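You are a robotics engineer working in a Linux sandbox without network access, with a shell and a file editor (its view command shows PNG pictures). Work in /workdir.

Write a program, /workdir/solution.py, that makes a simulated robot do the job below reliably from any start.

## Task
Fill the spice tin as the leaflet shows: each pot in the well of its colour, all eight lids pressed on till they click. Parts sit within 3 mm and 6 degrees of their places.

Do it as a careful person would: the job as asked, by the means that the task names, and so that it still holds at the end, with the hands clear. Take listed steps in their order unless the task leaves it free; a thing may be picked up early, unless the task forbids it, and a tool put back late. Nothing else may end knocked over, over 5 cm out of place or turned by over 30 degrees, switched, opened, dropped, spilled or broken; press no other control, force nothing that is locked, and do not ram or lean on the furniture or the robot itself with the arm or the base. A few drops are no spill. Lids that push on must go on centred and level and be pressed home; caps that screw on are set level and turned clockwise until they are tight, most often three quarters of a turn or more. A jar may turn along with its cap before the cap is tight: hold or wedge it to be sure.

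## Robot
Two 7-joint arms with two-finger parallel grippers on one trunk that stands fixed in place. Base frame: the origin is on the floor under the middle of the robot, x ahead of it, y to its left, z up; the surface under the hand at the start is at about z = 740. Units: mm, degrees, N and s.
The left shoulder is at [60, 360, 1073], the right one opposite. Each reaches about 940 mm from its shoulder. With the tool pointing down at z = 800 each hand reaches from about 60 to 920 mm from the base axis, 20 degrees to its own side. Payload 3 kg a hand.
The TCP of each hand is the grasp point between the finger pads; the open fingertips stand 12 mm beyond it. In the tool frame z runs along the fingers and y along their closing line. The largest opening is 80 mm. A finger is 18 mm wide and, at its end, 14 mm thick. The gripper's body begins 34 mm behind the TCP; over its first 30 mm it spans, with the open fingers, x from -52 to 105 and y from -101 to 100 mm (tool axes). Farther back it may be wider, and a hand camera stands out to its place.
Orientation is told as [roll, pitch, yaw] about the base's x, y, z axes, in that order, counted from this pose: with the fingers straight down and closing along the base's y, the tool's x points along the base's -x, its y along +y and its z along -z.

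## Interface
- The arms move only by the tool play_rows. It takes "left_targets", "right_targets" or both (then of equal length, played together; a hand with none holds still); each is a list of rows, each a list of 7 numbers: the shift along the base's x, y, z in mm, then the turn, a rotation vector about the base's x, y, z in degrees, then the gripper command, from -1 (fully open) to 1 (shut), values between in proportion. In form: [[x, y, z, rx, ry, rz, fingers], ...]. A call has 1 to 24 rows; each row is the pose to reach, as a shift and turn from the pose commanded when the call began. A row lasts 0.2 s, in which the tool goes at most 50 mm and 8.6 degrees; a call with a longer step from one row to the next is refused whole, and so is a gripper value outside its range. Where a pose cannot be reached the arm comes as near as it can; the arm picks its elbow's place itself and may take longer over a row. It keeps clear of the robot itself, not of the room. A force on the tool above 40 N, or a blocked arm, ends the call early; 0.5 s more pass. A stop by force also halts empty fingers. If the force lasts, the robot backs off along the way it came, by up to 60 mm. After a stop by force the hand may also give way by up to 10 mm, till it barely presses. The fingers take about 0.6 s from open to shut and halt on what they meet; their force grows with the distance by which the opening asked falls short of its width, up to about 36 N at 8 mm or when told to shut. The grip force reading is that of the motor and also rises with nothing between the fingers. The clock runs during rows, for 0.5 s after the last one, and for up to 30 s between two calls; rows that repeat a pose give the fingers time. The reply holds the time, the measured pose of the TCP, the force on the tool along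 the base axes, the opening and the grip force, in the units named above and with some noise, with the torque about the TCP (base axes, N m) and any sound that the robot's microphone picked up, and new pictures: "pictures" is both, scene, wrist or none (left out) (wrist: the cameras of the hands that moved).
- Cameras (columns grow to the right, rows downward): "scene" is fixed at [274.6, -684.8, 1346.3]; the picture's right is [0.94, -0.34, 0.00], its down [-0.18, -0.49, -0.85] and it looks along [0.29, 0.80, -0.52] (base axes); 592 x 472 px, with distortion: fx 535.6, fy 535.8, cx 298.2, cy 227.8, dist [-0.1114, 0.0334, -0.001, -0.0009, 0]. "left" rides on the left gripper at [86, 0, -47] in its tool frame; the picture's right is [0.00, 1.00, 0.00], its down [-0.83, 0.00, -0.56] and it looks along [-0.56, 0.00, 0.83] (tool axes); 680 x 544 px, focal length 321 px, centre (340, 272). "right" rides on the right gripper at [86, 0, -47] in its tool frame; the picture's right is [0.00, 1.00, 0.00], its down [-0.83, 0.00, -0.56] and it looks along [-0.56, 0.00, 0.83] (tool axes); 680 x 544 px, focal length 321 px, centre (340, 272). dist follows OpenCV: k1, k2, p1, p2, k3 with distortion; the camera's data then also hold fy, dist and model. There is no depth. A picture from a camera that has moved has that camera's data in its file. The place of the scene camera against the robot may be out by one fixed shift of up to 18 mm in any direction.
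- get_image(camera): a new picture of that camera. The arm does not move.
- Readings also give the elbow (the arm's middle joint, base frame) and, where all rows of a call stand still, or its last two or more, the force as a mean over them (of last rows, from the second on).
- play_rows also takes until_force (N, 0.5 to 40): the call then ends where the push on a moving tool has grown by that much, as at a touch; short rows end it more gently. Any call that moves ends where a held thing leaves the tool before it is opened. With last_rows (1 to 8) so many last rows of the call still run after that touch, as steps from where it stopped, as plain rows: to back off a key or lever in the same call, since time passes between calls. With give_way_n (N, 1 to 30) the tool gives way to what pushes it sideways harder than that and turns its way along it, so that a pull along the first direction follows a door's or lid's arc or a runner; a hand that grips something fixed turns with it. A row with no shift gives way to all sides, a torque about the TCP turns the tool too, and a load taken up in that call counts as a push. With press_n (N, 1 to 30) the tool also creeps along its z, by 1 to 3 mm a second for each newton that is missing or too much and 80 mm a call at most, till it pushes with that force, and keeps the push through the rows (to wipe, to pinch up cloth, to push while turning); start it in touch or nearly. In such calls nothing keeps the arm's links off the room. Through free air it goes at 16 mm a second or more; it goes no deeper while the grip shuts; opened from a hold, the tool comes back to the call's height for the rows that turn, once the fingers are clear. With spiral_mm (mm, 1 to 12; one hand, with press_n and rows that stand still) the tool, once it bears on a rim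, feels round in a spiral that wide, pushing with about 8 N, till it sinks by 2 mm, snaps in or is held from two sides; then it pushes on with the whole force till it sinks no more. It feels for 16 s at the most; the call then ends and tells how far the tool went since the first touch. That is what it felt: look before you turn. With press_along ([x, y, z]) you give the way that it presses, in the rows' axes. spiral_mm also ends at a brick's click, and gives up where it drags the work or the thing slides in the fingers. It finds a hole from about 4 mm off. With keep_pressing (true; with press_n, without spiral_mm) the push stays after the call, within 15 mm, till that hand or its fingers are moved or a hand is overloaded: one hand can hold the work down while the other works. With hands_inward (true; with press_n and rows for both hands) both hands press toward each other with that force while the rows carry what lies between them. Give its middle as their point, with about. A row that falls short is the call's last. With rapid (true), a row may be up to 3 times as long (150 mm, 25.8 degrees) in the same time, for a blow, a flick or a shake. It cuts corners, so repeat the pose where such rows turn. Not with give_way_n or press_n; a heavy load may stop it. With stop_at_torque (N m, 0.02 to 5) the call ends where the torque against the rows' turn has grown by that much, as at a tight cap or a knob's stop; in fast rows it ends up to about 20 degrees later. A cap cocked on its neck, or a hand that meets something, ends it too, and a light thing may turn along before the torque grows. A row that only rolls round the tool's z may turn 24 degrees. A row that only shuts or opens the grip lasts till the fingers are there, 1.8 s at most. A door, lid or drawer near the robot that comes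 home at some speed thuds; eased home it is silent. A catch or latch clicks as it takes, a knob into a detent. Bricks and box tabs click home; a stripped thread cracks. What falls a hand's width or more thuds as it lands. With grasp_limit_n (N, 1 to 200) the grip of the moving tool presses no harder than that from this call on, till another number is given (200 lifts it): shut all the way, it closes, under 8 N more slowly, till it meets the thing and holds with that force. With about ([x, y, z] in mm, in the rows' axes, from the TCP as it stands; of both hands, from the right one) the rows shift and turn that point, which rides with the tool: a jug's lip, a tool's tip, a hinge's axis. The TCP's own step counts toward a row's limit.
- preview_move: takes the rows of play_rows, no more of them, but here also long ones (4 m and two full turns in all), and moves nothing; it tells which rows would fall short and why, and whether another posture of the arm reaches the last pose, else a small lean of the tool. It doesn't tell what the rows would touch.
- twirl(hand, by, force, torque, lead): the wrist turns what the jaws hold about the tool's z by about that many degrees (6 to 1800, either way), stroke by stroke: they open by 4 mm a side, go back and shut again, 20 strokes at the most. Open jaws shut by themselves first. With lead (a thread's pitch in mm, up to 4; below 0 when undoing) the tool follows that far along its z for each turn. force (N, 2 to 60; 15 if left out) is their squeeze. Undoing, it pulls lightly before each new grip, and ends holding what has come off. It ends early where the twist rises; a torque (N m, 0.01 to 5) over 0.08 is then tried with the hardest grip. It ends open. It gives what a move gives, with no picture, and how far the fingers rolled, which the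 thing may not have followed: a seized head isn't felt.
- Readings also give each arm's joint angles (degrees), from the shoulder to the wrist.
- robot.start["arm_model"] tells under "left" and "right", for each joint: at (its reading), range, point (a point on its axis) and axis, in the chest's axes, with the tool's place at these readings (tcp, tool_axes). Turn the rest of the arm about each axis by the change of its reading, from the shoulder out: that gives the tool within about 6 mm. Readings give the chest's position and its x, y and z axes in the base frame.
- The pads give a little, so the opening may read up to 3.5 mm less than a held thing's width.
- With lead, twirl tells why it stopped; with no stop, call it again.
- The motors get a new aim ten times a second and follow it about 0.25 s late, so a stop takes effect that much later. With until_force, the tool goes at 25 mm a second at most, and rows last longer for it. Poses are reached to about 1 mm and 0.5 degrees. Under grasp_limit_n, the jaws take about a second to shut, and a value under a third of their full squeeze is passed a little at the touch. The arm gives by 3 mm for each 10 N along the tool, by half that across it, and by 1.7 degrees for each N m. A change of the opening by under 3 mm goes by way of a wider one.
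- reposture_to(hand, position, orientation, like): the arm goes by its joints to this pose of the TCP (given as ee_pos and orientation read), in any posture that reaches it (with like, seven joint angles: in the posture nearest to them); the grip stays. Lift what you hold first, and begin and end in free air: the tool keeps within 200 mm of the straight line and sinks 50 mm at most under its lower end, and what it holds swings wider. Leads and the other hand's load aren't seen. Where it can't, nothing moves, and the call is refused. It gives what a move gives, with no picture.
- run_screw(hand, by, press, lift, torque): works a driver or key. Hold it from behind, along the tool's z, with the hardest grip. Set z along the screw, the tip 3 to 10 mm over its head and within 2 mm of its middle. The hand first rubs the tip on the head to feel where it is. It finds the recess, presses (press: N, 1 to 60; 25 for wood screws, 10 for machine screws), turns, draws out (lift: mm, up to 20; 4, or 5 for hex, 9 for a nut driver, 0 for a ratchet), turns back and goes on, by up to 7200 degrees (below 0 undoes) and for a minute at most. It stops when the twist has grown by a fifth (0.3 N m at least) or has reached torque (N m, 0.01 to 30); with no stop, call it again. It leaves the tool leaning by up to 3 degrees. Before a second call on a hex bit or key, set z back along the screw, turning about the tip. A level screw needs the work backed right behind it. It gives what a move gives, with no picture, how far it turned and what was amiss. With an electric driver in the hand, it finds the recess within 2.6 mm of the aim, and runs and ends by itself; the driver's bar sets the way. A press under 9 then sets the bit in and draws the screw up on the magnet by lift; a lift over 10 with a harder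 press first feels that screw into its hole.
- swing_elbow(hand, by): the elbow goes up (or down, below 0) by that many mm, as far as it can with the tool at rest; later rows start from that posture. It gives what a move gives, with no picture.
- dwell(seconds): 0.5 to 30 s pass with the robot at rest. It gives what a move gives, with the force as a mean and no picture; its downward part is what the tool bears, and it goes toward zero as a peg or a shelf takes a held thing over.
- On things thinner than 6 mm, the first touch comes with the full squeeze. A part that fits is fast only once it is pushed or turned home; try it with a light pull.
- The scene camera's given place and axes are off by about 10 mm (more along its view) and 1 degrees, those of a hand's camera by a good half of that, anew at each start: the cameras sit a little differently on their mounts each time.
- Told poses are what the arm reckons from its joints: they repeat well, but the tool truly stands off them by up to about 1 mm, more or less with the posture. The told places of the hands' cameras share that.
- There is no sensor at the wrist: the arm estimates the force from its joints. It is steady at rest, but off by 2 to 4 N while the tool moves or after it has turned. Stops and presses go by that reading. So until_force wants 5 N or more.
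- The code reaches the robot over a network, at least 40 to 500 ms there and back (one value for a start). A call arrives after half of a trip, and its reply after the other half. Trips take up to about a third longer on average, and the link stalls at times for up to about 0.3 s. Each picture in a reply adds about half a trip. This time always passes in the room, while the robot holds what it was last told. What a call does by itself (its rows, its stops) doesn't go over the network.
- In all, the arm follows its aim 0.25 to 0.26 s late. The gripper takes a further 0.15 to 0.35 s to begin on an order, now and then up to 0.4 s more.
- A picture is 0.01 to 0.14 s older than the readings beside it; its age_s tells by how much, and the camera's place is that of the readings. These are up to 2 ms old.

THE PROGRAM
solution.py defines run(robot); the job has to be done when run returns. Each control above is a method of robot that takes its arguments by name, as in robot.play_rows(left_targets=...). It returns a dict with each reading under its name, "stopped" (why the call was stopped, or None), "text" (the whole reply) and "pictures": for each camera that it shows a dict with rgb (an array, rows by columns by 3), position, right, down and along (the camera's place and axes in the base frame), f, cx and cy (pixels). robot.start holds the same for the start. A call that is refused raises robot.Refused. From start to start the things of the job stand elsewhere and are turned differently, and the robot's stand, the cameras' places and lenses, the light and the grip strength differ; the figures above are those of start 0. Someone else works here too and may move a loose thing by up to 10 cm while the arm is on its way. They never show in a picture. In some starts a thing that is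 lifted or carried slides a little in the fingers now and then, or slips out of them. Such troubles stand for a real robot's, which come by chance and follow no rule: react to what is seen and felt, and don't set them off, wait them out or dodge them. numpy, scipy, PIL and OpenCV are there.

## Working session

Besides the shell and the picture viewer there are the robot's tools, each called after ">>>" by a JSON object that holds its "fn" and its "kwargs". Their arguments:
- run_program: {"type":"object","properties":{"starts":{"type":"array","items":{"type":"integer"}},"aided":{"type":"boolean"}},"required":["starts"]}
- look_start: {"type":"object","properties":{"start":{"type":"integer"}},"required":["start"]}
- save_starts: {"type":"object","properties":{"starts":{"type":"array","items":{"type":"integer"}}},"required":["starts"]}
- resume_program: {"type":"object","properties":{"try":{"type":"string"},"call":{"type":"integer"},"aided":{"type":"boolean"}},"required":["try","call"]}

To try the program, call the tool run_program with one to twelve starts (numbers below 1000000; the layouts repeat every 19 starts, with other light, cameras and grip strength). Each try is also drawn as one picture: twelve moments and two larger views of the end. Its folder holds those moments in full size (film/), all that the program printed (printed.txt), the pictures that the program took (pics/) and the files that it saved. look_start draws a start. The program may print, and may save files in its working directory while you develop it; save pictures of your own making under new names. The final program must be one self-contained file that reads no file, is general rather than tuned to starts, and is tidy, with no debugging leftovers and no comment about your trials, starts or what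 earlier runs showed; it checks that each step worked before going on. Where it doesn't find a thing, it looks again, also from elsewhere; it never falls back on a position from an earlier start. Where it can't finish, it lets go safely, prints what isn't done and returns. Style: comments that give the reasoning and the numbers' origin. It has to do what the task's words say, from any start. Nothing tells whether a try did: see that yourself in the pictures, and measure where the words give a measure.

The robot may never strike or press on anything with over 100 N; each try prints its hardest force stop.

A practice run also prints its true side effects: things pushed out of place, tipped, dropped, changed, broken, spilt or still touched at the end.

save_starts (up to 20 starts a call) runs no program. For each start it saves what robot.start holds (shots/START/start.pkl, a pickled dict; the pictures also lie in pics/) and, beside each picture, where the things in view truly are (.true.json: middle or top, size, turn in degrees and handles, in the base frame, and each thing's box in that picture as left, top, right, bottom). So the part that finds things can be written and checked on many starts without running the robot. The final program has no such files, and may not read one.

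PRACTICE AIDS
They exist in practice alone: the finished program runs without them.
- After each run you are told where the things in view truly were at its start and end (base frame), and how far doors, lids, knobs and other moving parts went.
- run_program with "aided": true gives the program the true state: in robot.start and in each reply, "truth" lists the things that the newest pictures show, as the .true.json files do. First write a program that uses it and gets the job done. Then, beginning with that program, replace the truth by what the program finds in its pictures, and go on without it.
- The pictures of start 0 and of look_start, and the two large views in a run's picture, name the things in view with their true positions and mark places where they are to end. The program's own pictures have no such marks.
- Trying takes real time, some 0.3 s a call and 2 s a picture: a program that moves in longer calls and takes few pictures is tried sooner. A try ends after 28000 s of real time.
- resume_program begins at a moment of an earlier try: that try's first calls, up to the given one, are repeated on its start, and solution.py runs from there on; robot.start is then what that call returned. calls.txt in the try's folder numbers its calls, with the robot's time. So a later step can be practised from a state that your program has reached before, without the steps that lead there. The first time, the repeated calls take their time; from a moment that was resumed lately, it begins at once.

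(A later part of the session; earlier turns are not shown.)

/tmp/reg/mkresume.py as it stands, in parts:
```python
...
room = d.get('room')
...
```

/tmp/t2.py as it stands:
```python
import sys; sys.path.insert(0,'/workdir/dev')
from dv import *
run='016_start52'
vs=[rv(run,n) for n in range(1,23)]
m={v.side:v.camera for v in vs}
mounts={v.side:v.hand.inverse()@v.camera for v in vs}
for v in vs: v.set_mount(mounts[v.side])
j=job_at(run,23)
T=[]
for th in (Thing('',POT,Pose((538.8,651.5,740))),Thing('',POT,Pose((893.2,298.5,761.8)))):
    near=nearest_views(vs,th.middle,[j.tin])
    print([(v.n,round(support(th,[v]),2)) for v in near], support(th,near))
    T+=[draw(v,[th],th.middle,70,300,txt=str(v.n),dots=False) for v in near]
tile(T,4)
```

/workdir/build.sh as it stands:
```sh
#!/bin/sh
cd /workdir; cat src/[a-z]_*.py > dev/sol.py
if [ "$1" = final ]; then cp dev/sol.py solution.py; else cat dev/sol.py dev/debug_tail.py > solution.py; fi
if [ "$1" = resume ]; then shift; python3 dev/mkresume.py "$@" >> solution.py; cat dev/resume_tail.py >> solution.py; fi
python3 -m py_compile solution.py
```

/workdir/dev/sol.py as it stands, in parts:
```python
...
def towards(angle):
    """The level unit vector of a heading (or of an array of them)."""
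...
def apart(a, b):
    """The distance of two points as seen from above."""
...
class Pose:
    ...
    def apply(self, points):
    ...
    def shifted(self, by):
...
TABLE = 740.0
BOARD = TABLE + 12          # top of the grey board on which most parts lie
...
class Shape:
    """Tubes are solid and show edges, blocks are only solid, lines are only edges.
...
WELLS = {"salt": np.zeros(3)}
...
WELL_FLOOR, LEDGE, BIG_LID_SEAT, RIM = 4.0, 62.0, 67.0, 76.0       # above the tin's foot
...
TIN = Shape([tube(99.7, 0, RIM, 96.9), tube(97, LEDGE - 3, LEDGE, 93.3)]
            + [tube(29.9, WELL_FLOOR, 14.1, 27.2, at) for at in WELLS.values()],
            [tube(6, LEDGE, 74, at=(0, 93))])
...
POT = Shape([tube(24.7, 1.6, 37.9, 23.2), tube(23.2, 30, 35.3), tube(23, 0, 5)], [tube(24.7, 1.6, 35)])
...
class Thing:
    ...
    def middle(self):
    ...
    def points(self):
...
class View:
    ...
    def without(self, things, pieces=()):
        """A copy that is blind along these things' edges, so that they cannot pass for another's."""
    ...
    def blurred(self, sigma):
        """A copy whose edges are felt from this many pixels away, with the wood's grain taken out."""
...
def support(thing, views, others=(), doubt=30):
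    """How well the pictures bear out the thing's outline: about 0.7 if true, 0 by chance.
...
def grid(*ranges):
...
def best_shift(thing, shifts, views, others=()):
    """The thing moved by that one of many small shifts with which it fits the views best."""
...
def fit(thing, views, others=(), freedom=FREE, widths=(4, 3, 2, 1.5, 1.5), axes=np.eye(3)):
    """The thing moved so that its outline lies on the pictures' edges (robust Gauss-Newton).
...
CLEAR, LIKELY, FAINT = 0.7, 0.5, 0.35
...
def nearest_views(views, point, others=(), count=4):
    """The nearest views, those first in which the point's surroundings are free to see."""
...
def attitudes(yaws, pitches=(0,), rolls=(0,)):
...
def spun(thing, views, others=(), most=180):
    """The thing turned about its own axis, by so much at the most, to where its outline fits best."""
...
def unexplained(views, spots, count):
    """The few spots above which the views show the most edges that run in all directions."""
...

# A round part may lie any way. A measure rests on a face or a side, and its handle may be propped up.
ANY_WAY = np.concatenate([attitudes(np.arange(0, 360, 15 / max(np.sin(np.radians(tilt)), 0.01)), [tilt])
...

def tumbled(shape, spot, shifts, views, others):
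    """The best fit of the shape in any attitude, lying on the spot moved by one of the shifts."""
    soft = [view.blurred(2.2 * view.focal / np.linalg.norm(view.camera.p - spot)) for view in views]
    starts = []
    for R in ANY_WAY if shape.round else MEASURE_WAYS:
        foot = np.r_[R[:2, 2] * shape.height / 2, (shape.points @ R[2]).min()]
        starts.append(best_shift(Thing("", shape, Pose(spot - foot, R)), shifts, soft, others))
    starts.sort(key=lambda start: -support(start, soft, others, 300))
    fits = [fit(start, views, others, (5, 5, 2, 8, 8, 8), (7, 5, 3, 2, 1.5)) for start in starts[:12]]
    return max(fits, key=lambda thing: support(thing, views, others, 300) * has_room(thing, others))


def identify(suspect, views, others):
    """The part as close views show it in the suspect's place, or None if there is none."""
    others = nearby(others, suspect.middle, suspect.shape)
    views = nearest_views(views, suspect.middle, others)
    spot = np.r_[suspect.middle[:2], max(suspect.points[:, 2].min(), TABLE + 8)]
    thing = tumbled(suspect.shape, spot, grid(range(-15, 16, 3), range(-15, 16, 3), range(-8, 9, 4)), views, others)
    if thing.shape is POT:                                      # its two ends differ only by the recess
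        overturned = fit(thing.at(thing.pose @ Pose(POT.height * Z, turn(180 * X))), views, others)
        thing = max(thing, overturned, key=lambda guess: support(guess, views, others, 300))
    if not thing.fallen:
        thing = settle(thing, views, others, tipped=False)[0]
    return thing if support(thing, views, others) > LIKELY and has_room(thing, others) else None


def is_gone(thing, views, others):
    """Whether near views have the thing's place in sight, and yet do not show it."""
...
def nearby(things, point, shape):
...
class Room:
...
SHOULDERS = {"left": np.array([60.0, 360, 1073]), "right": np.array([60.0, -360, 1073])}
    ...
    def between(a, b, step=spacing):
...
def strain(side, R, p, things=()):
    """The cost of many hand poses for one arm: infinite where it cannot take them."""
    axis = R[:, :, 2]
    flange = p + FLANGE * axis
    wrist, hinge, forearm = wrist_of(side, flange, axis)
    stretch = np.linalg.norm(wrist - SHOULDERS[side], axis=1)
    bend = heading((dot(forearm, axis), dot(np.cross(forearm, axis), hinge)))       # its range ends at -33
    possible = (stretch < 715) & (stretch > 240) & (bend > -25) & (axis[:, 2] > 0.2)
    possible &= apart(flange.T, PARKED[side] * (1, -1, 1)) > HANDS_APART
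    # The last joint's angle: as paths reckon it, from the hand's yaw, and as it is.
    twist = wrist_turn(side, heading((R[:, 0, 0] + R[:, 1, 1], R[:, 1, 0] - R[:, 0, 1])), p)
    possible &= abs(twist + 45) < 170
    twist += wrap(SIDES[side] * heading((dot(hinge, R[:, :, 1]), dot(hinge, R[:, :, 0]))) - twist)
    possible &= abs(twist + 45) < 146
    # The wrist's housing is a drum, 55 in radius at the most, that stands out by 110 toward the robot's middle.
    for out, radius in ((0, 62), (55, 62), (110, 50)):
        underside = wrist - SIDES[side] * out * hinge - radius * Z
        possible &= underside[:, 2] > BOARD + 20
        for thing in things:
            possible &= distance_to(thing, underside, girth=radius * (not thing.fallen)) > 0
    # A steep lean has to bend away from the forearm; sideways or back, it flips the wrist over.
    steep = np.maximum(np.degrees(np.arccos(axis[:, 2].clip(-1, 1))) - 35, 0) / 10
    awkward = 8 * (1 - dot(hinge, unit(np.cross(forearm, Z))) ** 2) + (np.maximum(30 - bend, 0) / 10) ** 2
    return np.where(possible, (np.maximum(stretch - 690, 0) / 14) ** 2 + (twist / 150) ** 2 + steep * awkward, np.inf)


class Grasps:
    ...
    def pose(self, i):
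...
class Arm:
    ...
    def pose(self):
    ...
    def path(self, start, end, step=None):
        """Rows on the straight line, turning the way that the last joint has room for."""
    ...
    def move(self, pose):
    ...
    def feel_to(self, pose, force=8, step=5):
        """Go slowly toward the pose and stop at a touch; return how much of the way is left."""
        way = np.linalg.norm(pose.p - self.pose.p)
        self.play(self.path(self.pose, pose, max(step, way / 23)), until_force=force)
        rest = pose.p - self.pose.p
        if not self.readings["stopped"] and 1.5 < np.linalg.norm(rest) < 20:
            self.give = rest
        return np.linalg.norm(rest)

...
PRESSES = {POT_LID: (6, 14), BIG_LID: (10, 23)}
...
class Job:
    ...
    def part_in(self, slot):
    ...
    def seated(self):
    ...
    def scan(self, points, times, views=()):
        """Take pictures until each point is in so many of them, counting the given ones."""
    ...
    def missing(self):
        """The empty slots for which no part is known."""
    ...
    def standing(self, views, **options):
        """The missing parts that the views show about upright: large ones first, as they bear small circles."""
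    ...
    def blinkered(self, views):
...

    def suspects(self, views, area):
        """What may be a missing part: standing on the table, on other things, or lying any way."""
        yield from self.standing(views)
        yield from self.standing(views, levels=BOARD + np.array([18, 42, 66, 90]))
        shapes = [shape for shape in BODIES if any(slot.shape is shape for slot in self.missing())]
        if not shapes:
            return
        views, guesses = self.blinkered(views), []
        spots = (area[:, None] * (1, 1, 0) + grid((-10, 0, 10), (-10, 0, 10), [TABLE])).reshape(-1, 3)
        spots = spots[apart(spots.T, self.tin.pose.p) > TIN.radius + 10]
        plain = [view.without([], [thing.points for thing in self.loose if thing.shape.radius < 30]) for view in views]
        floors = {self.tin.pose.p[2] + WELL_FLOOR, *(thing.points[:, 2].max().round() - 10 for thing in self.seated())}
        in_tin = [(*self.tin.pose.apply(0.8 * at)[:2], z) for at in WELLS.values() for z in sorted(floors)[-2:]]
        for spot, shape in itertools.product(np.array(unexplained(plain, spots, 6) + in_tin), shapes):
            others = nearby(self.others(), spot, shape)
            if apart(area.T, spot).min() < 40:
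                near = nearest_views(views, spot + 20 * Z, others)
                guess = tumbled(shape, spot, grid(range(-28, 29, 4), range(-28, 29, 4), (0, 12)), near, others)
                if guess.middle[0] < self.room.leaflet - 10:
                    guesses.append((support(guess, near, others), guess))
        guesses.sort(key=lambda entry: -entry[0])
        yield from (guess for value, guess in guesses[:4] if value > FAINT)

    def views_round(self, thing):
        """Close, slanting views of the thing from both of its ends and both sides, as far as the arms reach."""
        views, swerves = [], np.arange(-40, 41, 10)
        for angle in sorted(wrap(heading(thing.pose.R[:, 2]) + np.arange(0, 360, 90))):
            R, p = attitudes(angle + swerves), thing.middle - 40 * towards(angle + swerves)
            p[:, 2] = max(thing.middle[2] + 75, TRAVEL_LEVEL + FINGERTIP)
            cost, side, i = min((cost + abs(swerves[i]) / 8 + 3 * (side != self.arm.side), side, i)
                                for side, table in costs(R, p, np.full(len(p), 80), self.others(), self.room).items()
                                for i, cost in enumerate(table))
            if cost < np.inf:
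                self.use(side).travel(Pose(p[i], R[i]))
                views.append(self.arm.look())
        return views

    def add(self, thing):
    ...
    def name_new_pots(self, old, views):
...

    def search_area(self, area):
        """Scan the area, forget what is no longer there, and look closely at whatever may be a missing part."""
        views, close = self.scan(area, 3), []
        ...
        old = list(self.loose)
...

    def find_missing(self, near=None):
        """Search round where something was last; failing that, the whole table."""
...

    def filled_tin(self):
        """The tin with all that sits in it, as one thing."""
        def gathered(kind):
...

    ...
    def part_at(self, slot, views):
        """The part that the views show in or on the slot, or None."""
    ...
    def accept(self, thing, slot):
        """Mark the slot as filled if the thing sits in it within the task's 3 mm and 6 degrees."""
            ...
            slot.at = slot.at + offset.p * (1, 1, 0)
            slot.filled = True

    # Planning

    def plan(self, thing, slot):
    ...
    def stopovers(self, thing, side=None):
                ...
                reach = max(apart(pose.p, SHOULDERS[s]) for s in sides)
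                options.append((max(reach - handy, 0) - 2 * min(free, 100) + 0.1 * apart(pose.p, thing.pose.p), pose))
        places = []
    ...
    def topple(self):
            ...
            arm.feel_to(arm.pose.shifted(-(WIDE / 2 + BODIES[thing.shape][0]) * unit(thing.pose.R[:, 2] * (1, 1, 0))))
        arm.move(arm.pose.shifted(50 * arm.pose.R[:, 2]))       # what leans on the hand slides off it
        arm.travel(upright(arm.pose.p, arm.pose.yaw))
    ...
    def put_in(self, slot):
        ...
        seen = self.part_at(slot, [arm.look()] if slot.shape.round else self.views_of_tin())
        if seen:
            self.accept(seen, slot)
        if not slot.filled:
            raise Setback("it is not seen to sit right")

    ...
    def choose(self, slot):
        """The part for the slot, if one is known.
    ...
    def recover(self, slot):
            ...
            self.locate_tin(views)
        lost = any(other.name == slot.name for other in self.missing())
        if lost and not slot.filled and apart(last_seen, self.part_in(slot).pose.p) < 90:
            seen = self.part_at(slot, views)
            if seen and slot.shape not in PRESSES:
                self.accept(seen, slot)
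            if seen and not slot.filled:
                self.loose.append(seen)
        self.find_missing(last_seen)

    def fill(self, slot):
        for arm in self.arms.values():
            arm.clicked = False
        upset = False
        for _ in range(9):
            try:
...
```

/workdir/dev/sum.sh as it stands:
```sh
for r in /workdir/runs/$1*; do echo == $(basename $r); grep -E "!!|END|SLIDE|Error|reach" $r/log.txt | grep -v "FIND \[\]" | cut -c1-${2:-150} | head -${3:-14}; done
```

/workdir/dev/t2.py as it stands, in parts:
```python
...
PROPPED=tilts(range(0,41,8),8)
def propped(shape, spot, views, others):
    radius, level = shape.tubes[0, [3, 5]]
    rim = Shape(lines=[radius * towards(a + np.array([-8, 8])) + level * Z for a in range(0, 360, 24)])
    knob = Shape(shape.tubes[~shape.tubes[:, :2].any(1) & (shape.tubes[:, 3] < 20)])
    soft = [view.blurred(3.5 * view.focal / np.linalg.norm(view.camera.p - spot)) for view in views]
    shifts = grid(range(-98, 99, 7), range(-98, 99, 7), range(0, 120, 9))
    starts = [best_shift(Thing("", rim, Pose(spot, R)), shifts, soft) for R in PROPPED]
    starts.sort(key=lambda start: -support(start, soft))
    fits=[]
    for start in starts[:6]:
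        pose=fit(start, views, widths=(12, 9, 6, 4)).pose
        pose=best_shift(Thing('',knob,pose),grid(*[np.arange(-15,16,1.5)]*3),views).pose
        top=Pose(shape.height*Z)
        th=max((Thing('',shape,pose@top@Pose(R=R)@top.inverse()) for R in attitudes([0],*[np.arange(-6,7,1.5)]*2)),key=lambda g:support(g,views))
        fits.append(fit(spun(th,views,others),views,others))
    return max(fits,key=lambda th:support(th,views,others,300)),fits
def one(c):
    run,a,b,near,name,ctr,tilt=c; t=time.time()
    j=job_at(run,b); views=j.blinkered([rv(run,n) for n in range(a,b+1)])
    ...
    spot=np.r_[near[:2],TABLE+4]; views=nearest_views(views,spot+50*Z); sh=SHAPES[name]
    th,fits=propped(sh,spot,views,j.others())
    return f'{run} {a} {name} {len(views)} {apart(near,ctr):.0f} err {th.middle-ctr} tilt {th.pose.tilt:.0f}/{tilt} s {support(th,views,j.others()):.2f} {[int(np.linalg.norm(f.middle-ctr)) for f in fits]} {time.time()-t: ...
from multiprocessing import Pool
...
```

```bash
cd /workdir && python3 - <<'E'
import sys; sys.path.insert(0,'dev'); from ed import *
between(F,"# A round part may lie any way.","def tumbled",'''def tilted_all_round(tilts, spacing):
    return np.concatenate([attitudes(np.arange(0, 360, spacing / max(np.sin(np.radians(tilt)), 0.01)), [tilt])
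                           for tilt in tilts])


# A round part may lie any way. A measure rests on a face or a side, and its handle may be propped up.
ANY_WAY = tilted_all_round(range(0, 181, 18), 15)
MEASURE_WAYS = attitudes(range(0, 360, 5), (0, -20), (0, 84, -84, 180))


''')
sub(F,"def identify(",'''def propped(shape, spot, views, others):
    """The best fit of a large part that may lean on something near the spot: by its rim, then by its knob."""
    radius, level = shape.tubes[0, [3, 5]]
    rim = Shape(lines=[radius * towards(angle + np.array([-2, 2])) + level * Z for angle in range(0, 360, 18)])
    knob = Shape(shape.tubes[~shape.tubes[:, :2].any(1) & (shape.tubes[:, 3] < 20)])
    soft = [view.blurred(3.5 * view.focal / np.linalg.norm(view.camera.p - spot)) for view in views]
    coarse = grid(range(-91, 92, 7), range(-91, 92, 7), range(0, 120, 9))
    fine = grid(*[np.arange(-18, 19, 1.5)] * 3)
    rims = [best_shift(Thing("", rim, Pose(spot, R)), coarse, soft) for R in tilted_all_round(range(0, 41, 8), 8)]
    rims.sort(key=lambda guess: -support(guess, soft))
    knobs = [best_shift(Thing("", knob, fit(guess, views, widths=(12, 9, 6, 4)).pose), fine, views) for guess in rims[:12]]
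    top = max(knobs, key=lambda guess: support(guess, views)).pose @ Pose(shape.height * Z)
    rocked = [Thing("", shape, top @ Pose(R=R) @ Pose(-shape.height * Z))
              for R in attitudes([0], range(-10, 11, 2), range(-10, 11, 2))]
    return fit(spun(max(rocked, key=lambda guess: support(guess, views)), views, others), views, others)


def identify(''')
between(J,"    def suspects","    def views_round",'''    def suspects(self, views, area):
        """What may be a missing part: standing on the table, on other things, or lying any way."""
        yield from self.standing(views)
        yield from self.standing(views, levels=BOARD + np.array([18, 42, 66, 90]))
        shapes = list(dict.fromkeys(slot.shape for slot in self.missing()))
        if not shapes:
            return
        views, guesses = self.blinkered(views), []
        spots = (area[:, None] * (1, 1, 0) + grid((-10, 0, 10), (-10, 0, 10), [TABLE])).reshape(-1, 3)
        plain = [view.without([], [thing.points for thing in self.loose if thing.shape.radius < 30]) for view in views]
        odd = unexplained(plain, spots[apart(spots.T, self.tin.pose.p) > TIN.radius + 10], 8)
        floors = {self.tin.pose.p[2] + WELL_FLOOR, *(thing.points[:, 2].max().round() - 10 for thing in self.seated())}
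        inside = [np.r_[self.tin.pose.apply(0.8 * at)[:2], z] for at in WELLS.values() for z in sorted(floors)[-2:]]
        for shape in shapes:
            for spot in (spots.mean(0), *odd[:2]) if shape.large else (*odd, *inside):
                if apart(area.T, spot).min() < 40:
                    others = nearby(self.others(), spot, shape)
                    near = nearest_views(views, spot + 20 * Z, () if shape.large else others)
                    guess = (propped if shape.large else tumbled)(shape, spot, near, others)
                    if shape.large or guess.points[:, 0].max() < self.room.leaflet:
                        guesses.append((support(guess, near, others), guess))
        guesses.sort(key=lambda entry: -entry[0])
        yield from (guess for value, guess in guesses[:4] if value > FAINT)

''')
between(F,"def tumbled","    soft =",'''def tumbled(shape, spot, views, others, across=range(-28, 29, 4), up=(0, 12)):
    """The best fit of a small part in any attitude, lying at one of these distances from the spot."""
    shifts = grid(across, across, up)
''')
sub(F,"tumbled(suspect.shape, spot, grid(range(-15, 16, 3), range(-15, 16, 3), range(-8, 9, 4)), views, others)","tumbled(suspect.shape, spot, views, others, range(-15, 16, 3), range(-8, 9, 4))")
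between(J,"    def search_area","    def find_missing",'''    def confirm(self, suspect, views):
        """The part that is really there, or None. A small one gets a closer look, which adds to the views."""
        if suspect.shape.large:
            near = self.blinkered(nearest_views(views, suspect.middle))
            return suspect if support(suspect, near, self.others(), 300) > FAINT else None
        views += self.views_round(suspect)
        thing = identify(suspect, self.blinkered(views), self.others())
        return thing if thing and thing.middle[0] < self.room.leaflet else None

    def search_area(self, area):
        """Scan the area, forget what is no longer there, and check whatever may be a missing part."""
        views = self.scan(area, 3)
        self.loose = [thing for thing in self.loose if not is_gone(thing, views, self.others(thing))]
        old = list(self.loose)
        for suspect in self.suspects(list(views), area):
            if any(slot.shape is suspect.shape for slot in self.missing()):
                thing = self.confirm(suspect, views)
                if thing:
                    self.add(thing)
        self.name_new_pots(old, views)

''')
between(J,"        lost = any(other.name","    def fill",'''        lost = any(other.name == slot.name for other in self.missing())
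        if lost and not slot.filled and apart(last_seen, self.part_in(slot).pose.p) < 90:
            seen = self.confirm(self.part_in(slot), views) if slot.shape is POT else self.part_at(slot, views)
            if seen:
                self.loose.append(Thing(slot.name, slot.shape, seen.pose))
        self.find_missing(last_seen)
        thing = self.choose(slot) if not slot.filled else None
        if thing and slot.shape not in PRESSES and self.accept(thing, slot):    # it fell into place
            self.loose.remove(thing)

''')
sub(J,'''            slot.filled = True

    # Planning''','''            slot.filled = True
        return slot.filled

    # Planning''')
sub(J,'''        if seen:
            self.accept(seen, slot)
        if not slot.filled:
            raise''','''        if not seen or not self.accept(seen, slot):
            raise''')
sub(P,"(stretch < 715) & (stretch > 240) &","(stretch < 715) & (apart(wrist.T, SHOULDERS[side]) > 235) &")
sub(J,"arm.move(arm.pose.shifted(50 * arm.pose.R[:, 2]))       #","arm.feel_to(arm.pose.shifted(50 * arm.pose.R[:, 2]))    #")
sub(A,'''if not self.readings["stopped"] and 1.5 <''','''if not self.readings["stopped"] and "out of reach" not in self.readings["text"] and 1.5 <''')
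s=open('dev/t2.py').read()
i=s.index("def propped"); j=s.index("def one"); s=s[:i]+s[j:]
s=s.replace("th,fits=propped","fits=[];th=propped").replace("j.others()):.2f}","j.others()):.2f} {support(th,views,j.others(),300):.2f}")
open('dev/t2.py','w').write(s)
E
./build.sh; python3 dev/t2.py; grep -h -m1 -o "left hand out of reach.*" runs/024_start140/calls.txt | cut -c1-600; grep -E "STAND UP|lowered|picked|TILTED (salt|turm|chil|cum|curry|dal).*(90|180|89)" runs/024_start140/log.txt | cut -c1-150 | head -40
```

```text
93
023_start130 163 inner plate 4 36 err [-0.35  0.45 -0.54] tilt 25/25 s 0.75 0.66 [] 15s
023_start130 174 inner plate 4 89 err [-0.76  0.73 -0.82] tilt 25/25 s 0.79 0.69 [] 16s
024_start137 177 inner plate 4 101 err [ 0.18  0.92 -0.52] tilt 26/26 s 0.72 0.64 [] 15s
024_start138 207 inner plate 4 27 err [-0.13 -0.78 -0.14] tilt 24/24 s 0.77 0.68 [] 14s
024_start138 216 inner plate 4 50 err [-0.16 -0.95 -0.84] tilt 24/24 s 0.79 0.69 [] 14s
024_start139 339 inner plate 4 35 err [-0.8  0.8 -0.8] tilt 24/24 s 0.79 0.69 [] 14s
024_start139 357 inner plate 4 50 err [-1.    1.03 -0.76] tilt 24/24 s 0.79 0.69 [] 15s
024_start139 504 inner plate 4 30 err [-1.07  1.46 -1.72] tilt 6/6 s 0.82 0.73 [] 15s
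024_start141 244 inner plate 4 56 err [-0.2  -0.4  -0.41] tilt 7/7 s 0.82 0.69 [] 11s
024_start140 327 big lid 4 27 err [ 0.63 -0.7  -0.65] tilt 10/11 s 0.79 0.64 [] 13s
024_start140 364 big lid 3 27 err [-0.18 -0.98 -1.22] tilt 11/11 s 0.72 0.44 [] 6s
024_start140 393 big lid 4 27 err [122.04 -40.45 -46.64] tilt 40/11 s 0.32 0.25 [] 5s
[138]   picked [ -0.1   0.1 -37.5] [0. 0.] 48.1 [  6  14   0 160   0   5  -2]
[176]   picked [ -2.   -0.6 -37.3] [4.7 0. ] 48.6 [-18  17  -3 155  15   1  -9]
[233] !! TILTED turmeric pot [739.0, 211.0, 781.0] 90
[294] !! STAND UP turmeric [755.7 223.8 780.2] y-144.4 t91.5
[315]   picked 30 [ 22.7   0.  -18.8] [-57.3  -0. ] 45.2 [17 46 -6 91  6 42 35]
[329]   lowered [520.  450.  761.8] y-177.4 t26.2 hand left [527.5 450.3 790.1] y2.9 t64.8 [ -3  55  -6  83  -1 106  -7] [365.0, 386.9, 1187.1]
[347] !! TILTED turmeric pot [517.0, 448.0, 771.0] 180
[372] !! STAND UP turmeric [516.7 448.9 789.4] y-53.0 t179.6
[392]   picked 4.5 [ 5.9  0.  13. ] [-24.2  -0. ] 48.6 [ 41  40 -53 147 -45 -19  90]
[406]   lowered [620.  400.  782.1] y68.2 t95.0 hand left [606.2 398.6 780.2] y4.7 t60.1 [  4  68 -14  58  10 115  -5] [383.9, 357.0, 1114.1]
[442] !! TILTED turmeric pot [605.0, 395.0, 777.0] 90
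[543] !! STAND UP turmeric [623.7 398.  776.2] y-175.4 t90.4
[564]   picked 4.5 [21.2 -0.  -6.2] [-56.5   0. ] 48.4 [  1  29  -3 132   9   9  -6]
[578]   lowered [620.  400.  761.6] y-175.5 t25.5 hand left [613.4 399.5 782. ] y5.0 t55.3 [  0  63  -6  63   4 108  -2] [380.1, 371.2, 1138.9]
[654]   picked [ -2.4   0.3 -38.5] [5.2 0. ] 48.4 [ -1  29  -2 127   3  18  -2]
[692]   picked [ -2.3   0.2 -37.6] [4.7 0. ] 48.4 [-11  22  -5 142   9  11  -6]
[714] !! STAND UP mustard [734.5 226.7 759.8] y-89.9 t3.7
[737]   picked 30 [ -2.9  -0.  -36.9] [-3.1  0. ] 48.4 [  -1   45   15   95  -16   41 -115]
[753]   lowered [520.  275.  752.8] y34.2 t1.9 hand left [526.1 273.6 788.2] y-12.2 t5.2 [  8  22   1 137  -1  25   0] [253.0, 328.1, 1333.9]
[830]   picked [  2.5  -0.4 -36.5] [-5.2 -0.1] 48.4 [ 13  21  -2 139   2  24  -1]
[870]   picked [ -3.1   0.2 -38.3] [ 5.1 -0.3] 48.4 [ 35  31   1 122  -1  20  -1]
[922] !! TILTED chilli pot [557.0, 125.0, 771.0] 180
[956] !! STAND UP chilli [556.5 126.  789.3] y-9.5 t179.4
[990]   picked 4.5 [11.1  0.  16.2] [-32.5  -0. ] 48.9 [ 58  50 -20 108 -32 -13  48]
[1005]   lowered [ 420. -300.  771.] y43.4 t80.4 hand right [ 401.1 -303.   773. ] y7.8 t65.3 [-12  43  20 115 -10  89  11] [333.1, -387.8, 1250.1]
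[1039] !! TILTED chilli pot [396.0, -304.0, 765.0] 90
[1098] !! STAND UP chilli [ 414.1 -300.7  764.5] y-172.5 t90.2
[1121]   picked 4.5 [20.6 -0.  -6.5] [-56.5   0. ] 48.4 [-90 -37 123 156 110  25 -75]
[1138]   lowered [ 420.  -300.   749.5] y-176.8 t25.2 hand right [ 413.4 -300.2  769.4] y3.2 t55.1 [-130  -47  138  119   28   85  -19] [278.0, -186.1
[1228]   picked [ -0.3  -0.  -36.9] [-0.2  0.1] 48.6 [-19  16  19 158 -38   8  29]
[1280]   picked [  2.5   0.1 -37. ] [-5.  0.] 48.1 [ 24  44   8  96 -13  44 -31]
[1340] !! TILTED curry leaf pot [630.0, 147.0, 781.0] 90
[1457] !! STAND UP curry leaf [639.4 131.5 780. ] y120.1 t90.0
[1480]   picked 4.5 [ -0.2 -19.  -18.3] [ 0.  57.3] 37.4 [38 59  5 66 -6 54 14]
[1497]   lowered [ 440.  -300.   764.6] y83.7 t90.0 hand right [ 439.6 -281.1  782.3] y-1.3 t5.2 [ 16  15  -5 159  -3   0  16] [219.1, -318.9, 1356.0]
[1515] !! TILTED curry leaf pot [447.0, -282.0, 765.0] 90
[1565] !! STAND UP curry leaf [ 446.7 -300.1  764.6] y89.2 t90.8
[1587]   picked 4.5 [-16.6  -0.  -15.2] [47.5  0. ] 48.6 [ 35  23 -13 142 -44  38 -26]
[1602]   lowered [540.  -25.  761.7] y37.4 t25.9 hand right [546.  -20.9 783. ] y37.3 t30.1 [ 32  36   0 131  -6 -18   2] [274.1, -221.9, 1277.0]
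[1695]   picked [  3.    0.6 -37.5] [-5.  -0.1] 48.4 [ 34  38   4 107  -3  40   0]
```

```bash
cd /workdir && python3 - <<'E'
import sys; sys.path.insert(0,'dev'); from ed import *
sub(J,"                options.append((max(reach - handy, 0) - 2 * min(free, 100)","                unhandy = max(reach - handy, 460 - reach, 0)\n                options.append((unhandy - 2 * min(free, 100)")
sub(J,"for _ in range(9):","for _ in range(12):")
E
./build.sh
```

```text
(no output)
```

>>> {"fn": "run_program", "kwargs": {"starts": [142,143,144,145,146,147,148,149,150,151], "aided": true}}

```text
start 142: the program ran to its end; ended at 991 s after 493 calls; force stops 0; side effects: none; picture: runs/025_start142/film.png
truly, at the start (base frame, mm): round spice tin middle [735.0, 130.0, 790.0], turned -90.0 degrees; salt pot middle [643.0, 599.0, 759.0], turned -45.0 degrees; chilli pot middle [489.0, -149.0, 759.0], turned 110.0 degrees; turmeric pot middle [677.0, 414.0, 771.0], turned -117.0 degrees; mustard pot middle [490.0, 218.0, 759.0], turned 166.0 degrees; curry leaf pot middle [608.0, -127.0, 771.0], turned 134.0 degrees; dal pot middle [546.0, 536.0, 771.0], turned 83.0 degrees; cumin pot middle [483.0, -19.0, 759.0], turned -4.0 degrees; small steel measure middle [782.0, 282.0, 757.0], turned 0.0 degrees; purple measure middle [779.0, -22.0, 759.0], turned 0.0 degrees; notched inner plate middle [848.0, 478.0, 762.0], turned 74.0 degrees; pot lid middle [674.0, 296.0, 764.0], turned -26.0 degrees; pot lid middle [659.0, 494.0, 764.0], turned -164.0 degrees; pot lid middle [569.0, 215.0, 764.0], turned -20.0 degrees; pot lid middle [472.0, 357.0, 752.0], turned 136.0 degrees; pot lid middle [523.0, 68.0, 761.0], turned -126.0 degrees
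truly, at the end (base frame, mm): round spice tin middle [735.0, 130.0, 790.0], turned -90.0 degrees; small steel measure middle [694.0, 128.0, 822.0], turned -90.0 degrees; purple measure middle [779.0, 131.0, 824.0], turned -90.0 degrees; notched inner plate middle [736.0, 129.0, 824.0], turned -90.0 degrees; big round lid middle [735.0, 130.0, 842.0], turned -71.0 degrees
The tin is filled and shut.

start 143: the program ran to its end; ended at 1106 s after 538 calls; force stops 1, the hardest at 40 N; side effects: none; picture: runs/025_start143/film.png
truly, at the start (base frame, mm): round spice tin middle [785.0, 230.0, 790.0], turned -90.0 degrees; salt pot middle [645.0, 516.0, 771.0], turned -135.0 degrees; chilli pot middle [548.0, -36.0, 759.0], turned -166.0 degrees; turmeric pot middle [527.0, 416.0, 759.0], turned -76.0 degrees; mustard pot middle [524.0, 257.0, 759.0], turned 56.0 degrees; curry leaf pot middle [740.0, -247.0, 759.0], turned 71.0 degrees; dal pot middle [574.0, 709.0, 759.0], turned 177.0 degrees; cumin pot middle [668.0, -98.0, 771.0], turned -159.0 degrees; small steel measure middle [915.0, 276.0, 757.0], turned 87.0 degrees; purple measure middle [829.0, 78.0, 759.0], turned 0.0 degrees; notched inner plate middle [805.0, 625.0, 762.0], turned -5.0 degrees; pot lid middle [540.0, 525.0, 752.0], turned -25.0 degrees; pot lid middle [614.0, 368.0, 764.0], turned -143.0 degrees; pot lid middle [628.0, 213.0, 764.0], turned 158.0 degrees; pot lid middle [541.0, 40.0, 752.0], turned 89.0 degrees; pot lid middle [536.0, 151.0, 752.0], turned 95.0 degrees
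truly, at the end (base frame, mm): round spice tin middle [785.0, 229.0, 790.0], turned -89.0 degrees; big round lid middle [785.0, 229.0, 842.0], turned -59.0 degrees
The tin is filled and shut.

start 144: the program ran to its end; ended at 977 s after 520 calls; force stops 0; side effects: none; picture: runs/025_start144/film.png
truly, at the start (base frame, mm): round spice tin middle [785.0, 130.0, 790.0], turned -90.0 degrees; salt pot middle [564.0, 595.0, 759.0], turned -15.0 degrees; chilli pot middle [621.0, -55.0, 771.0], turned 166.0 degrees; turmeric pot middle [656.0, 316.0, 771.0], turned 84.0 degrees; mustard pot middle [736.0, 305.0, 771.0], turned 96.0 degrees; curry leaf pot middle [662.0, -244.0, 771.0], turned -12.0 degrees; dal pot middle [540.0, 251.0, 759.0], turned -112.0 degrees; cumin pot middle [542.0, -159.0, 759.0], turned -169.0 degrees; small steel measure middle [541.0, 466.0, 752.0], turned 161.0 degrees; purple measure middle [829.0, -22.0, 759.0], turned 0.0 degrees; notched inner plate middle [747.0, 475.0, 762.0], turned -164.0 degrees; pot lid middle [556.0, 373.0, 758.0], turned 34.0 degrees; pot lid middle [538.0, -2.0, 752.0], turned 22.0 degrees; pot lid middle [605.0, 99.0, 764.0], turned 1.0 degrees; pot lid middle [643.0, -139.0, 764.0], turned -78.0 degrees; pot lid middle [523.0, 86.0, 752.0], turned 143.0 degrees
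truly, at the end (base frame, mm): round spice tin middle [785.0, 132.0, 790.0], turned -90.0 degrees; big round lid middle [785.0, 132.0, 842.0], turned -65.0 degrees
The tin is filled and shut.

start 145: the program ran to its end; ended at 994 s after 454 calls; force stops 0; side effects: none; picture: runs/025_start145/film.png
truly, at the start (base frame, mm): round spice tin middle [688.0, 14.0, 790.0], turned 5.0 degrees; salt pot middle [571.0, 503.0, 759.0], turned -125.0 degrees; chilli pot middle [432.0, -163.0, 759.0], turned -27.0 degrees; turmeric pot middle [418.0, 29.0, 759.0], turned 88.0 degrees; mustard pot middle [443.0, 347.0, 759.0], turned -28.0 degrees; curry leaf pot middle [569.0, -202.0, 771.0], turned -10.0 degrees; dal pot middle [563.0, 398.0, 771.0], turned 19.0 degrees; cumin pot middle [508.0, -285.0, 771.0], turned 65.0 degrees; small steel measure middle [740.0, 240.0, 757.0], turned 18.0 degrees; purple measure middle [431.0, -268.0, 747.0], turned 95.0 degrees; notched inner plate middle [743.0, 408.0, 762.0], turned 160.0 degrees; pot lid middle [434.0, 462.0, 752.0], turned -22.0 degrees; pot lid middle [638.0, 194.0, 764.0], turned 5.0 degrees; pot lid middle [556.0, 268.0, 764.0], turned 160.0 degrees; pot lid middle [517.0, -85.0, 764.0], turned 166.0 degrees; pot lid middle [424.0, -64.0, 752.0], turned 149.0 degrees
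truly, at the end (base frame, mm): round spice tin middle [688.0, 14.0, 790.0], turned 5.0 degrees; small steel measure middle [693.0, -29.0, 822.0], turned 4.0 degrees; purple measure middle [683.0, 55.0, 824.0], turned 4.0 degrees; notched inner plate middle [688.0, 13.0, 824.0], turned 4.0 degrees; big round lid middle [688.0, 14.0, 842.0], turned -66.0 degrees
The tin is filled and shut.

start 146: the program ran to its end; ended at 992 s after 520 calls; force stops 0; side effects: none; picture: runs/025_start146/film.png
truly, at the start (base frame, mm): round spice tin middle [785.0, 80.0, 790.0], turned -90.0 degrees; salt pot middle [530.0, 406.0, 759.0], turned -5.0 degrees; chilli pot middle [658.0, -231.0, 771.0], turned -154.0 degrees; turmeric pot middle [617.0, 236.0, 771.0], turned -90.0 degrees; mustard pot middle [889.0, 306.0, 771.0], turned 103.0 degrees; curry leaf pot middle [532.0, -132.0, 759.0], turned 26.0 degrees; dal pot middle [522.0, 268.0, 759.0], turned 134.0 degrees; cumin pot middle [731.0, -79.0, 771.0], turned 60.0 degrees; small steel measure middle [784.0, 276.0, 757.0], turned 25.0 degrees; purple measure middle [834.0, -78.0, 759.0], turned 170.0 degrees; notched inner plate middle [706.0, 487.0, 762.0], turned 31.0 degrees; pot lid middle [527.0, 476.0, 752.0], turned -180.0 degrees; pot lid middle [530.0, 112.0, 752.0], turned -104.0 degrees; pot lid middle [633.0, 143.0, 764.0], turned -48.0 degrees; pot lid middle [594.0, -51.0, 764.0], turned 169.0 degrees; pot lid middle [535.0, -365.0, 752.0], turned -46.0 degrees
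truly, at the end (base frame, mm): round spice tin middle [783.0, 80.0, 790.0], turned -91.0 degrees; small steel measure middle [742.0, 80.0, 822.0], turned -91.0 degrees; purple measure middle [826.0, 80.0, 824.0], turned -90.0 degrees; notched inner plate middle [784.0, 80.0, 824.0], turned -91.0 degrees; big round lid middle [783.0, 80.0, 842.0], turned -65.0 degrees
salt pot: it is not where it was
The tin is filled and shut.

start 147: the program ran to its end; ended at 1038 s after 494 calls; force stops 0; side effects: none; picture: runs/025_start147/film.png
truly, at the start (base frame, mm): round spice tin middle [685.0, 180.0, 790.0], turned -90.0 degrees; salt pot middle [539.0, 651.0, 759.0], turned 38.0 degrees; chilli pot middle [537.0, 32.0, 771.0], turned -149.0 degrees; turmeric pot middle [438.0, 493.0, 759.0], turned -137.0 degrees; mustard pot middle [612.0, 331.0, 771.0], turned -71.0 degrees; curry leaf pot middle [544.0, -295.0, 759.0], turned 25.0 degrees; dal pot middle [426.0, 378.0, 759.0], turned -96.0 degrees; cumin pot middle [422.0, 111.0, 759.0], turned -3.0 degrees; small steel measure middle [741.0, 352.0, 757.0], turned -3.0 degrees; purple measure middle [694.0, 31.0, 759.0], turned 14.0 degrees; notched inner plate middle [714.0, 533.0, 762.0], turned -3.0 degrees; pot lid middle [424.0, 582.0, 752.0], turned -45.0 degrees; pot lid middle [459.0, 268.0, 758.0], turned -72.0 degrees; pot lid middle [508.0, 151.0, 764.0], turned 114.0 degrees; pot lid middle [505.0, 359.0, 764.0], turned -41.0 degrees; pot lid middle [419.0, 15.0, 752.0], turned -70.0 degrees
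truly, at the end (base frame, mm): round spice tin middle [685.0, 180.0, 790.0], turned -90.0 degrees; small steel measure middle [644.0, 178.0, 822.0], turned -90.0 degrees; purple measure middle [728.0, 182.0, 824.0], turned -90.0 degrees; notched inner plate middle [686.0, 180.0, 824.0], turned -90.0 degrees; big round lid middle [685.0, 180.0, 842.0], turned 111.0 degrees
The tin is filled and shut.

start 148: the program ran to its end; ended at 943 s after 540 calls; force stops 0; side effects: none; picture: runs/025_start148/film.png
truly, at the start (base frame, mm): round spice tin middle [667.0, 102.0, 790.0], turned 1.0 degrees; salt pot middle [514.0, 107.0, 771.0], turned -178.0 degrees; chilli pot middle [436.0, 23.0, 759.0], turned -98.0 degrees; turmeric pot middle [446.0, 424.0, 759.0], turned 117.0 degrees; mustard pot middle [593.0, 343.0, 771.0], turned 29.0 degrees; curry leaf pot middle [454.0, -238.0, 759.0], turned 98.0 degrees; dal pot middle [426.0, 252.0, 759.0], turned -46.0 degrees; cumin pot middle [534.0, -82.0, 771.0], turned 113.0 degrees; small steel measure middle [732.0, 232.0, 757.0], turned 0.0 degrees; purple measure middle [729.0, -72.0, 759.0], turned 0.0 degrees; notched inner plate middle [777.0, 450.0, 762.0], turned 176.0 degrees; pot lid middle [571.0, 556.0, 752.0], turned 7.0 degrees; pot lid middle [518.0, -1.0, 764.0], turned 171.0 degrees; pot lid middle [436.0, 114.0, 752.0], turned -136.0 degrees; pot lid middle [527.0, -231.0, 764.0], turned -5.0 degrees; pot lid middle [535.0, -158.0, 764.0], turned 174.0 degrees
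truly, at the end (base frame, mm): round spice tin middle [667.0, 102.0, 790.0], turned 1.0 degrees; small steel measure middle [670.0, 60.0, 822.0], turned 1.0 degrees; purple measure middle [665.0, 145.0, 824.0], turned 1.0 degrees; notched inner plate middle [668.0, 102.0, 824.0], turned 1.0 degrees; big round lid middle [667.0, 102.0, 842.0], turned -66.0 degrees
cumin pot's lid: it slipped out of the fingers
The tin is filled and shut.

start 149: the program ran to its end; ended at 886 s after 481 calls; force stops 0; side effects: none; picture: runs/025_start149/film.png
truly, at the start (base frame, mm): round spice tin middle [735.0, 80.0, 790.0], turned -90.0 degrees; salt pot middle [658.0, 542.0, 759.0], turned -179.0 degrees; chilli pot middle [626.0, -185.0, 771.0], turned -87.0 degrees; turmeric pot middle [584.0, 403.0, 771.0], turned -136.0 degrees; mustard pot middle [559.0, 164.0, 771.0], turned 14.0 degrees; curry leaf pot middle [655.0, -401.0, 759.0], turned 163.0 degrees; dal pot middle [483.0, 305.0, 759.0], turned 45.0 degrees; cumin pot middle [470.0, -167.0, 759.0], turned -100.0 degrees; small steel measure middle [476.0, 230.0, 745.0], turned -180.0 degrees; purple measure middle [779.0, -72.0, 759.0], turned 0.0 degrees; notched inner plate middle [767.0, 392.0, 762.0], turned -90.0 degrees; pot lid middle [590.0, 246.0, 764.0], turned 64.0 degrees; pot lid middle [477.0, 455.0, 752.0], turned -58.0 degrees; pot lid middle [567.0, 80.0, 764.0], turned -90.0 degrees; pot lid middle [487.0, 40.0, 752.0], turned -1.0 degrees; pot lid middle [475.0, 122.0, 752.0], turned 72.0 degrees
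truly, at the end (base frame, mm): round spice tin middle [735.0, 80.0, 790.0], turned -90.0 degrees; small steel measure middle [694.0, 79.0, 822.0], turned -90.0 degrees; purple measure middle [778.0, 82.0, 824.0], turned -90.0 degrees; notched inner plate middle [736.0, 80.0, 824.0], turned -90.0 degrees; big round lid middle [735.0, 80.0, 842.0], turned -69.0 degrees
The tin is filled and shut.

start 150: the program ran to its end; ended at 891 s after 453 calls; force stops 0; side effects: none; picture: runs/025_start150/film.png
truly, at the start (base frame, mm): round spice tin middle [651.0, 226.0, 790.0], turned 95.0 degrees; salt pot middle [536.0, 656.0, 771.0], turned 15.0 degrees; chilli pot middle [564.0, -22.0, 771.0], turned -14.0 degrees; turmeric pot middle [456.0, 314.0, 759.0], turned -176.0 degrees; mustard pot middle [425.0, 567.0, 759.0], turned 57.0 degrees; curry leaf pot middle [489.0, -109.0, 771.0], turned 53.0 degrees; dal pot middle [423.0, 483.0, 759.0], turned 114.0 degrees; cumin pot middle [593.0, 65.0, 771.0], turned -90.0 degrees; small steel measure middle [708.0, 415.0, 757.0], turned -171.0 degrees; purple measure middle [729.0, 78.0, 759.0], turned 0.0 degrees; notched inner plate middle [759.0, 559.0, 762.0], turned -6.0 degrees; pot lid middle [602.0, 449.0, 764.0], turned 138.0 degrees; pot lid middle [418.0, 123.0, 752.0], turned 76.0 degrees; pot lid middle [422.0, 233.0, 752.0], turned 60.0 degrees; pot lid middle [418.0, 11.0, 752.0], turned 7.0 degrees; pot lid middle [517.0, 74.0, 764.0], turned -90.0 degrees
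truly, at the end (base frame, mm): round spice tin middle [651.0, 226.0, 790.0], turned 95.0 degrees; big round lid middle [651.0, 226.0, 842.0], turned -71.0 degrees
The tin is filled and shut.

start 151: the program ran to its end; ended at 1022 s after 514 calls; force stops 0; side effects: none; picture: runs/025_start151/film.png
truly, at the start (base frame, mm): round spice tin middle [790.0, 78.0, 790.0], turned -90.0 degrees; salt pot middle [643.0, 467.0, 771.0], turned -126.0 degrees; chilli pot middle [590.0, -133.0, 771.0], turned -4.0 degrees; turmeric pot middle [543.0, 331.0, 759.0], turned 103.0 degrees; mustard pot middle [618.0, 216.0, 771.0], turned -174.0 degrees; curry leaf pot middle [527.0, -341.0, 759.0], turned -34.0 degrees; dal pot middle [524.0, 446.0, 759.0], turned 137.0 degrees; cumin pot middle [525.0, -232.0, 759.0], turned 167.0 degrees; small steel measure middle [838.0, 230.0, 757.0], turned 0.0 degrees; purple measure middle [823.0, -81.0, 759.0], turned -166.0 degrees; notched inner plate middle [858.0, 448.0, 762.0], turned 14.0 degrees; pot lid middle [630.0, 138.0, 764.0], turned 74.0 degrees; pot lid middle [552.0, -19.0, 752.0], turned -75.0 degrees; pot lid middle [665.0, -72.0, 764.0], turned 99.0 degrees; pot lid middle [634.0, 43.0, 764.0], turned 163.0 degrees; pot lid middle [530.0, 121.0, 752.0], turned 95.0 degrees
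truly, at the end (base frame, mm): round spice tin middle [789.0, 78.0, 790.0], turned -92.0 degrees; small steel measure middle [749.0, 78.0, 822.0], turned -92.0 degrees; purple measure middle [832.0, 79.0, 824.0], turned -92.0 degrees; notched inner plate middle [790.0, 78.0, 824.0], turned -92.0 degrees; big round lid middle [789.0, 78.0, 842.0], turned -67.0 degrees
The tin is filled and shut.
```

```bash
cd /workdir; sh dev/sum.sh 025 150 8 | grep -v "END \[\]"; grep -n "play" runs/025_start143/log.txt | cut -c1-260 | tail -14; grep -B5 -m1 "slipped" runs/025_start148/log.txt | cut -c1-200
```

```text
== 025_start142
== 025_start143
[828] SLIDE [-70.   0.   0.]
[978] SLIDE [67.7 -0.5 -0. ]
== 025_start144
[678] SLIDE [-22.5  39.    0. ]
[861] SLIDE [ 22.5 -37.7  -0. ]
== 025_start145
== 025_start146
[119] !! SETBACK in recheck it is not where it was
[119] !! RECOVER salt pot [530.3 405.4 809.4] y4.1 t0.1 68.0 []
[130] !! FIND ['salt pot'] (array([530.3, 405.4, 809.4]),)
[163] !! IDENT [36, 35, 38, 37] [445.8 387.4 740. ] y0.0 t0.0 0.82 [445.7 387.5 740. ] y0.0 t0.0 err [-0.3 -0.5  0. ] tilt 0.0/0
[750] SLIDE [-95.   0.   0.]
[904] SLIDE [94.  -0.7 -0. ]
== 025_start147
== 025_start148
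[390] !! SETBACK in play it slipped out of the fingers
[390] !! RECOVER cumin pot's lid [ 566.1 -117.5  873.2] y11.7 t0.3 0.0 ['stopped in row 8 (right hand): the held thing left the tool; the commanded po
[405] !! FIND ["cumin pot's lid"] (array([ 566.1, -117.5,  873.2]),)
[448] !! IDENT [76, 77, 78, 70] [ 521.7 -138.5  752. ] y-0.0 t0.0 0.73 [ 521.6 -138.5  752. ] y-0.1 t0.0 err [-0.4  0.5  0. ] tilt 0.0/0
== 025_start149
== 025_start150
== 025_start151
[696] SLIDE [-22.5  39.    0. ]
[841] SLIDE [-49.5 -49.5   0. ]
[935] SLIDE [70.5  9.8 -0. ]
62:[329]     play l {} left [ 0.1 -0.2  0.1] F [0.2, -0.9, -0.6] gap 48.6 ['stopped in row 1 (left hand): the force on the tool passed its limit at 40 N (the readings are from after the ']
101:[453]     play l {'until_force': 14} left [ -0.6  -0.  -11.6] F [1.0, -1.6, -0.3] gap 15.2 ['heard: snap', 'stopped in row 12 (left hand): the force on the tool changed by as much as was asked; the commanded pose now l']
113:[487]     play l {'until_force': 14} left [ -1.1   0.3 -11.3] F [-0.4, -1.2, 0.3] gap 15.2 ['heard: snap', 'stopped in row 12 (left hand): the force on the tool changed by as much as was asked; the commanded pose now l']
125:[523]     play l {'until_force': 14} left [ -0.8   0.2 -10.8] F [-0.1, -0.3, 2.3] gap 15.6 ['heard: snap', 'stopped in row 12 (left hand): the force on the tool changed by as much as was asked; the commanded pose now l']
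137:[558]     play l {'until_force': 14} left [ -0.7  -0.  -11.3] F [-1.0, 0.2, 1.5] gap 15.6 ['heard: snap', 'stopped in row 11 (left hand): the force on the tool changed by as much as was asked; the commanded pose now l']
149:[596]     play l {'until_force': 14} left [ -0.6   0.4 -11. ] F [1.7, -0.4, 0.9] gap 15.2 ['heard: snap', 'stopped in row 12 (left hand): the force on the tool changed by as much as was asked; the commanded pose now l']
161:[629]     play l {'until_force': 14} left [ -0.3   0.4 -11.3] F [-0.1, 0.1, 1.9] gap 15.2 ['heard: snap', 'stopped in row 11 (left hand): the force on the tool changed by as much as was asked; the commanded pose now l']
173:[679]     play l {'until_force': 14} left [ -0.4  -0.  -11.2] F [-0.8, 0.0, 2.0] gap 15.2 ['heard: snap', 'stopped in row 11 (left hand): the force on the tool changed by as much as was asked; the commanded pose now l']
246:[1092]     play l {'until_force': 23} left [ -0.7   0.6 -18.9] F [-3.7, 0.3, 1.0] gap 28.9 ['heard: snap', 'stopped in row 16 (left hand): the force on the tool changed by as much as was asked; the commanded pose now l']
[370] PLAN cumin pot's lid [ 534.9 -157.9  752. ] y-0.0 t0.0 cost 2.5 right lean 0.0 w 17.0 
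[381]   recheck [63] None 0.69 [ 534.7 -158.2  752. ] y-0.0 t0.0 err [-0.3 -0.2  0. ] tilt 0.0/0
[384]   recheck [64] None 0.66 [ 534.6 -158.3  752. ] y0.0 t0.0 err [-0.4 -0.3  0. ] tilt 0.0/0
[384]   recheck [64, 63] None 0.74 [ 534.6 -158.3  752. ] y-0.0 t0.0 err [-0.4 -0.3  0. ] tilt 0.0/0
[388]   picked [  0.7  -0.1 -23.3] [0.1 0. ] 15.6 [ 29  27  -5 132   7  20  -6]
[390] !! SETBACK in play it slipped out of the fingers
```

```bash
cd /workdir && sed -n 57,72p runs/025_start143/log.txt | cut -c1-200; grep -n -E " 32[5-9]\.[0-9]" runs/025_start143/calls.txt | cut -c1-420; grep -h "picked" runs/025_*/log.txt | awk '{print}' | grep -E " 4[5-9]\.[0-9] \[" | wc -l
```

```text
[313]   sits curry leaf pot [47] [-0.4  0.6  0. ] tilt 0.0 [0.63, 0.67] err [-0.5 -0.6 -0.2] tilt 0.0/0
[313] PLAN chilli pot [547.8 -36.2 740. ] y-0.0 t0.0 cost 3.8 left lean -5.0 w 50.0 
[321]   recheck [48] None 0.73 [547.7 -36.7 740. ] y0.0 t0.0 err [-0.3 -0.7  0. ] tilt 0.0/0
[324]   recheck [49] None 0.70 [548.  -35.9 740. ] y-0.0 t0.0 err [-0.   0.1  0. ] tilt 0.0/0
[324]   recheck [49, 48] None 0.76 [547.8 -36.4 740. ] y-0.0 t0.0 err [-0.2 -0.4  0. ] tilt 0.0/0
[329]     play l {} left [ 0.1 -0.2  0.1] F [0.2, -0.9, -0.6] gap 48.6 ['stopped in row 1 (left hand): the force on the tool passed its limit at 40 N (the readings are from after the ']
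[329]   picked [ -2.6  -0.1 -37.8] [5.1 0. ] 48.6 [ 26  39  12 111 -17  25  10]
[334]   load 50 0.62 0.63 0.63 [ -2.6  -0.  -37.9] axis [5.1 0.1] gap 48.6 err [ 0.1  0.1 -0. ] tilt 0.3/0
[334]   tin [50] True 0.75 [785.1 230.  752.3] y-90.0 t0.0 err [0.1 0.  0.3] tilt 0.0/0 dyaw -0.0
[338]   load 51 0.62 0.63 0.63 [ -2.6   0.  -37.8] axis [5.1 0.1] gap 48.6 err [-0.2 -0.8  0.2] tilt 0.2/0
[338]   tin [51] True 0.70 [785.3 229.9 752. ] y-90.0 t0.0 err [ 0.3 -0.1  0. ] tilt 0.0/0 dyaw 0.0
[348]   tin [52] True 0.77 [784.9 230.1 752. ] y-90.0 t0.0 err [-0.1  0.1 -0. ] tilt 0.0/0 dyaw -0.0
[348]   sits chilli pot [52] [0.1 0.7 0. ] tilt 0.0 [0.64, 0.7] err [ 0.   0.8 -0. ] tilt 0.0/0
[348] PLAN dal pot [573.7 708.6 740. ] y-0.0 t0.0 cost 3.6 left lean 5.0 w 50.0 
[358]   recheck [53] None 0.71 [573.9 708.7 740. ] y-0.0 t0.0 err [-0.1 -0.3  0. ] tilt 0.0/0
[361]   recheck [54] None 0.72 [574.2 709.  740. ] y0.0 t0.0 err [0.2 0.  0. ] tilt 0.0/0
166:166 327.6 s play_rows
167:167 328.9 s play_rows
75
```

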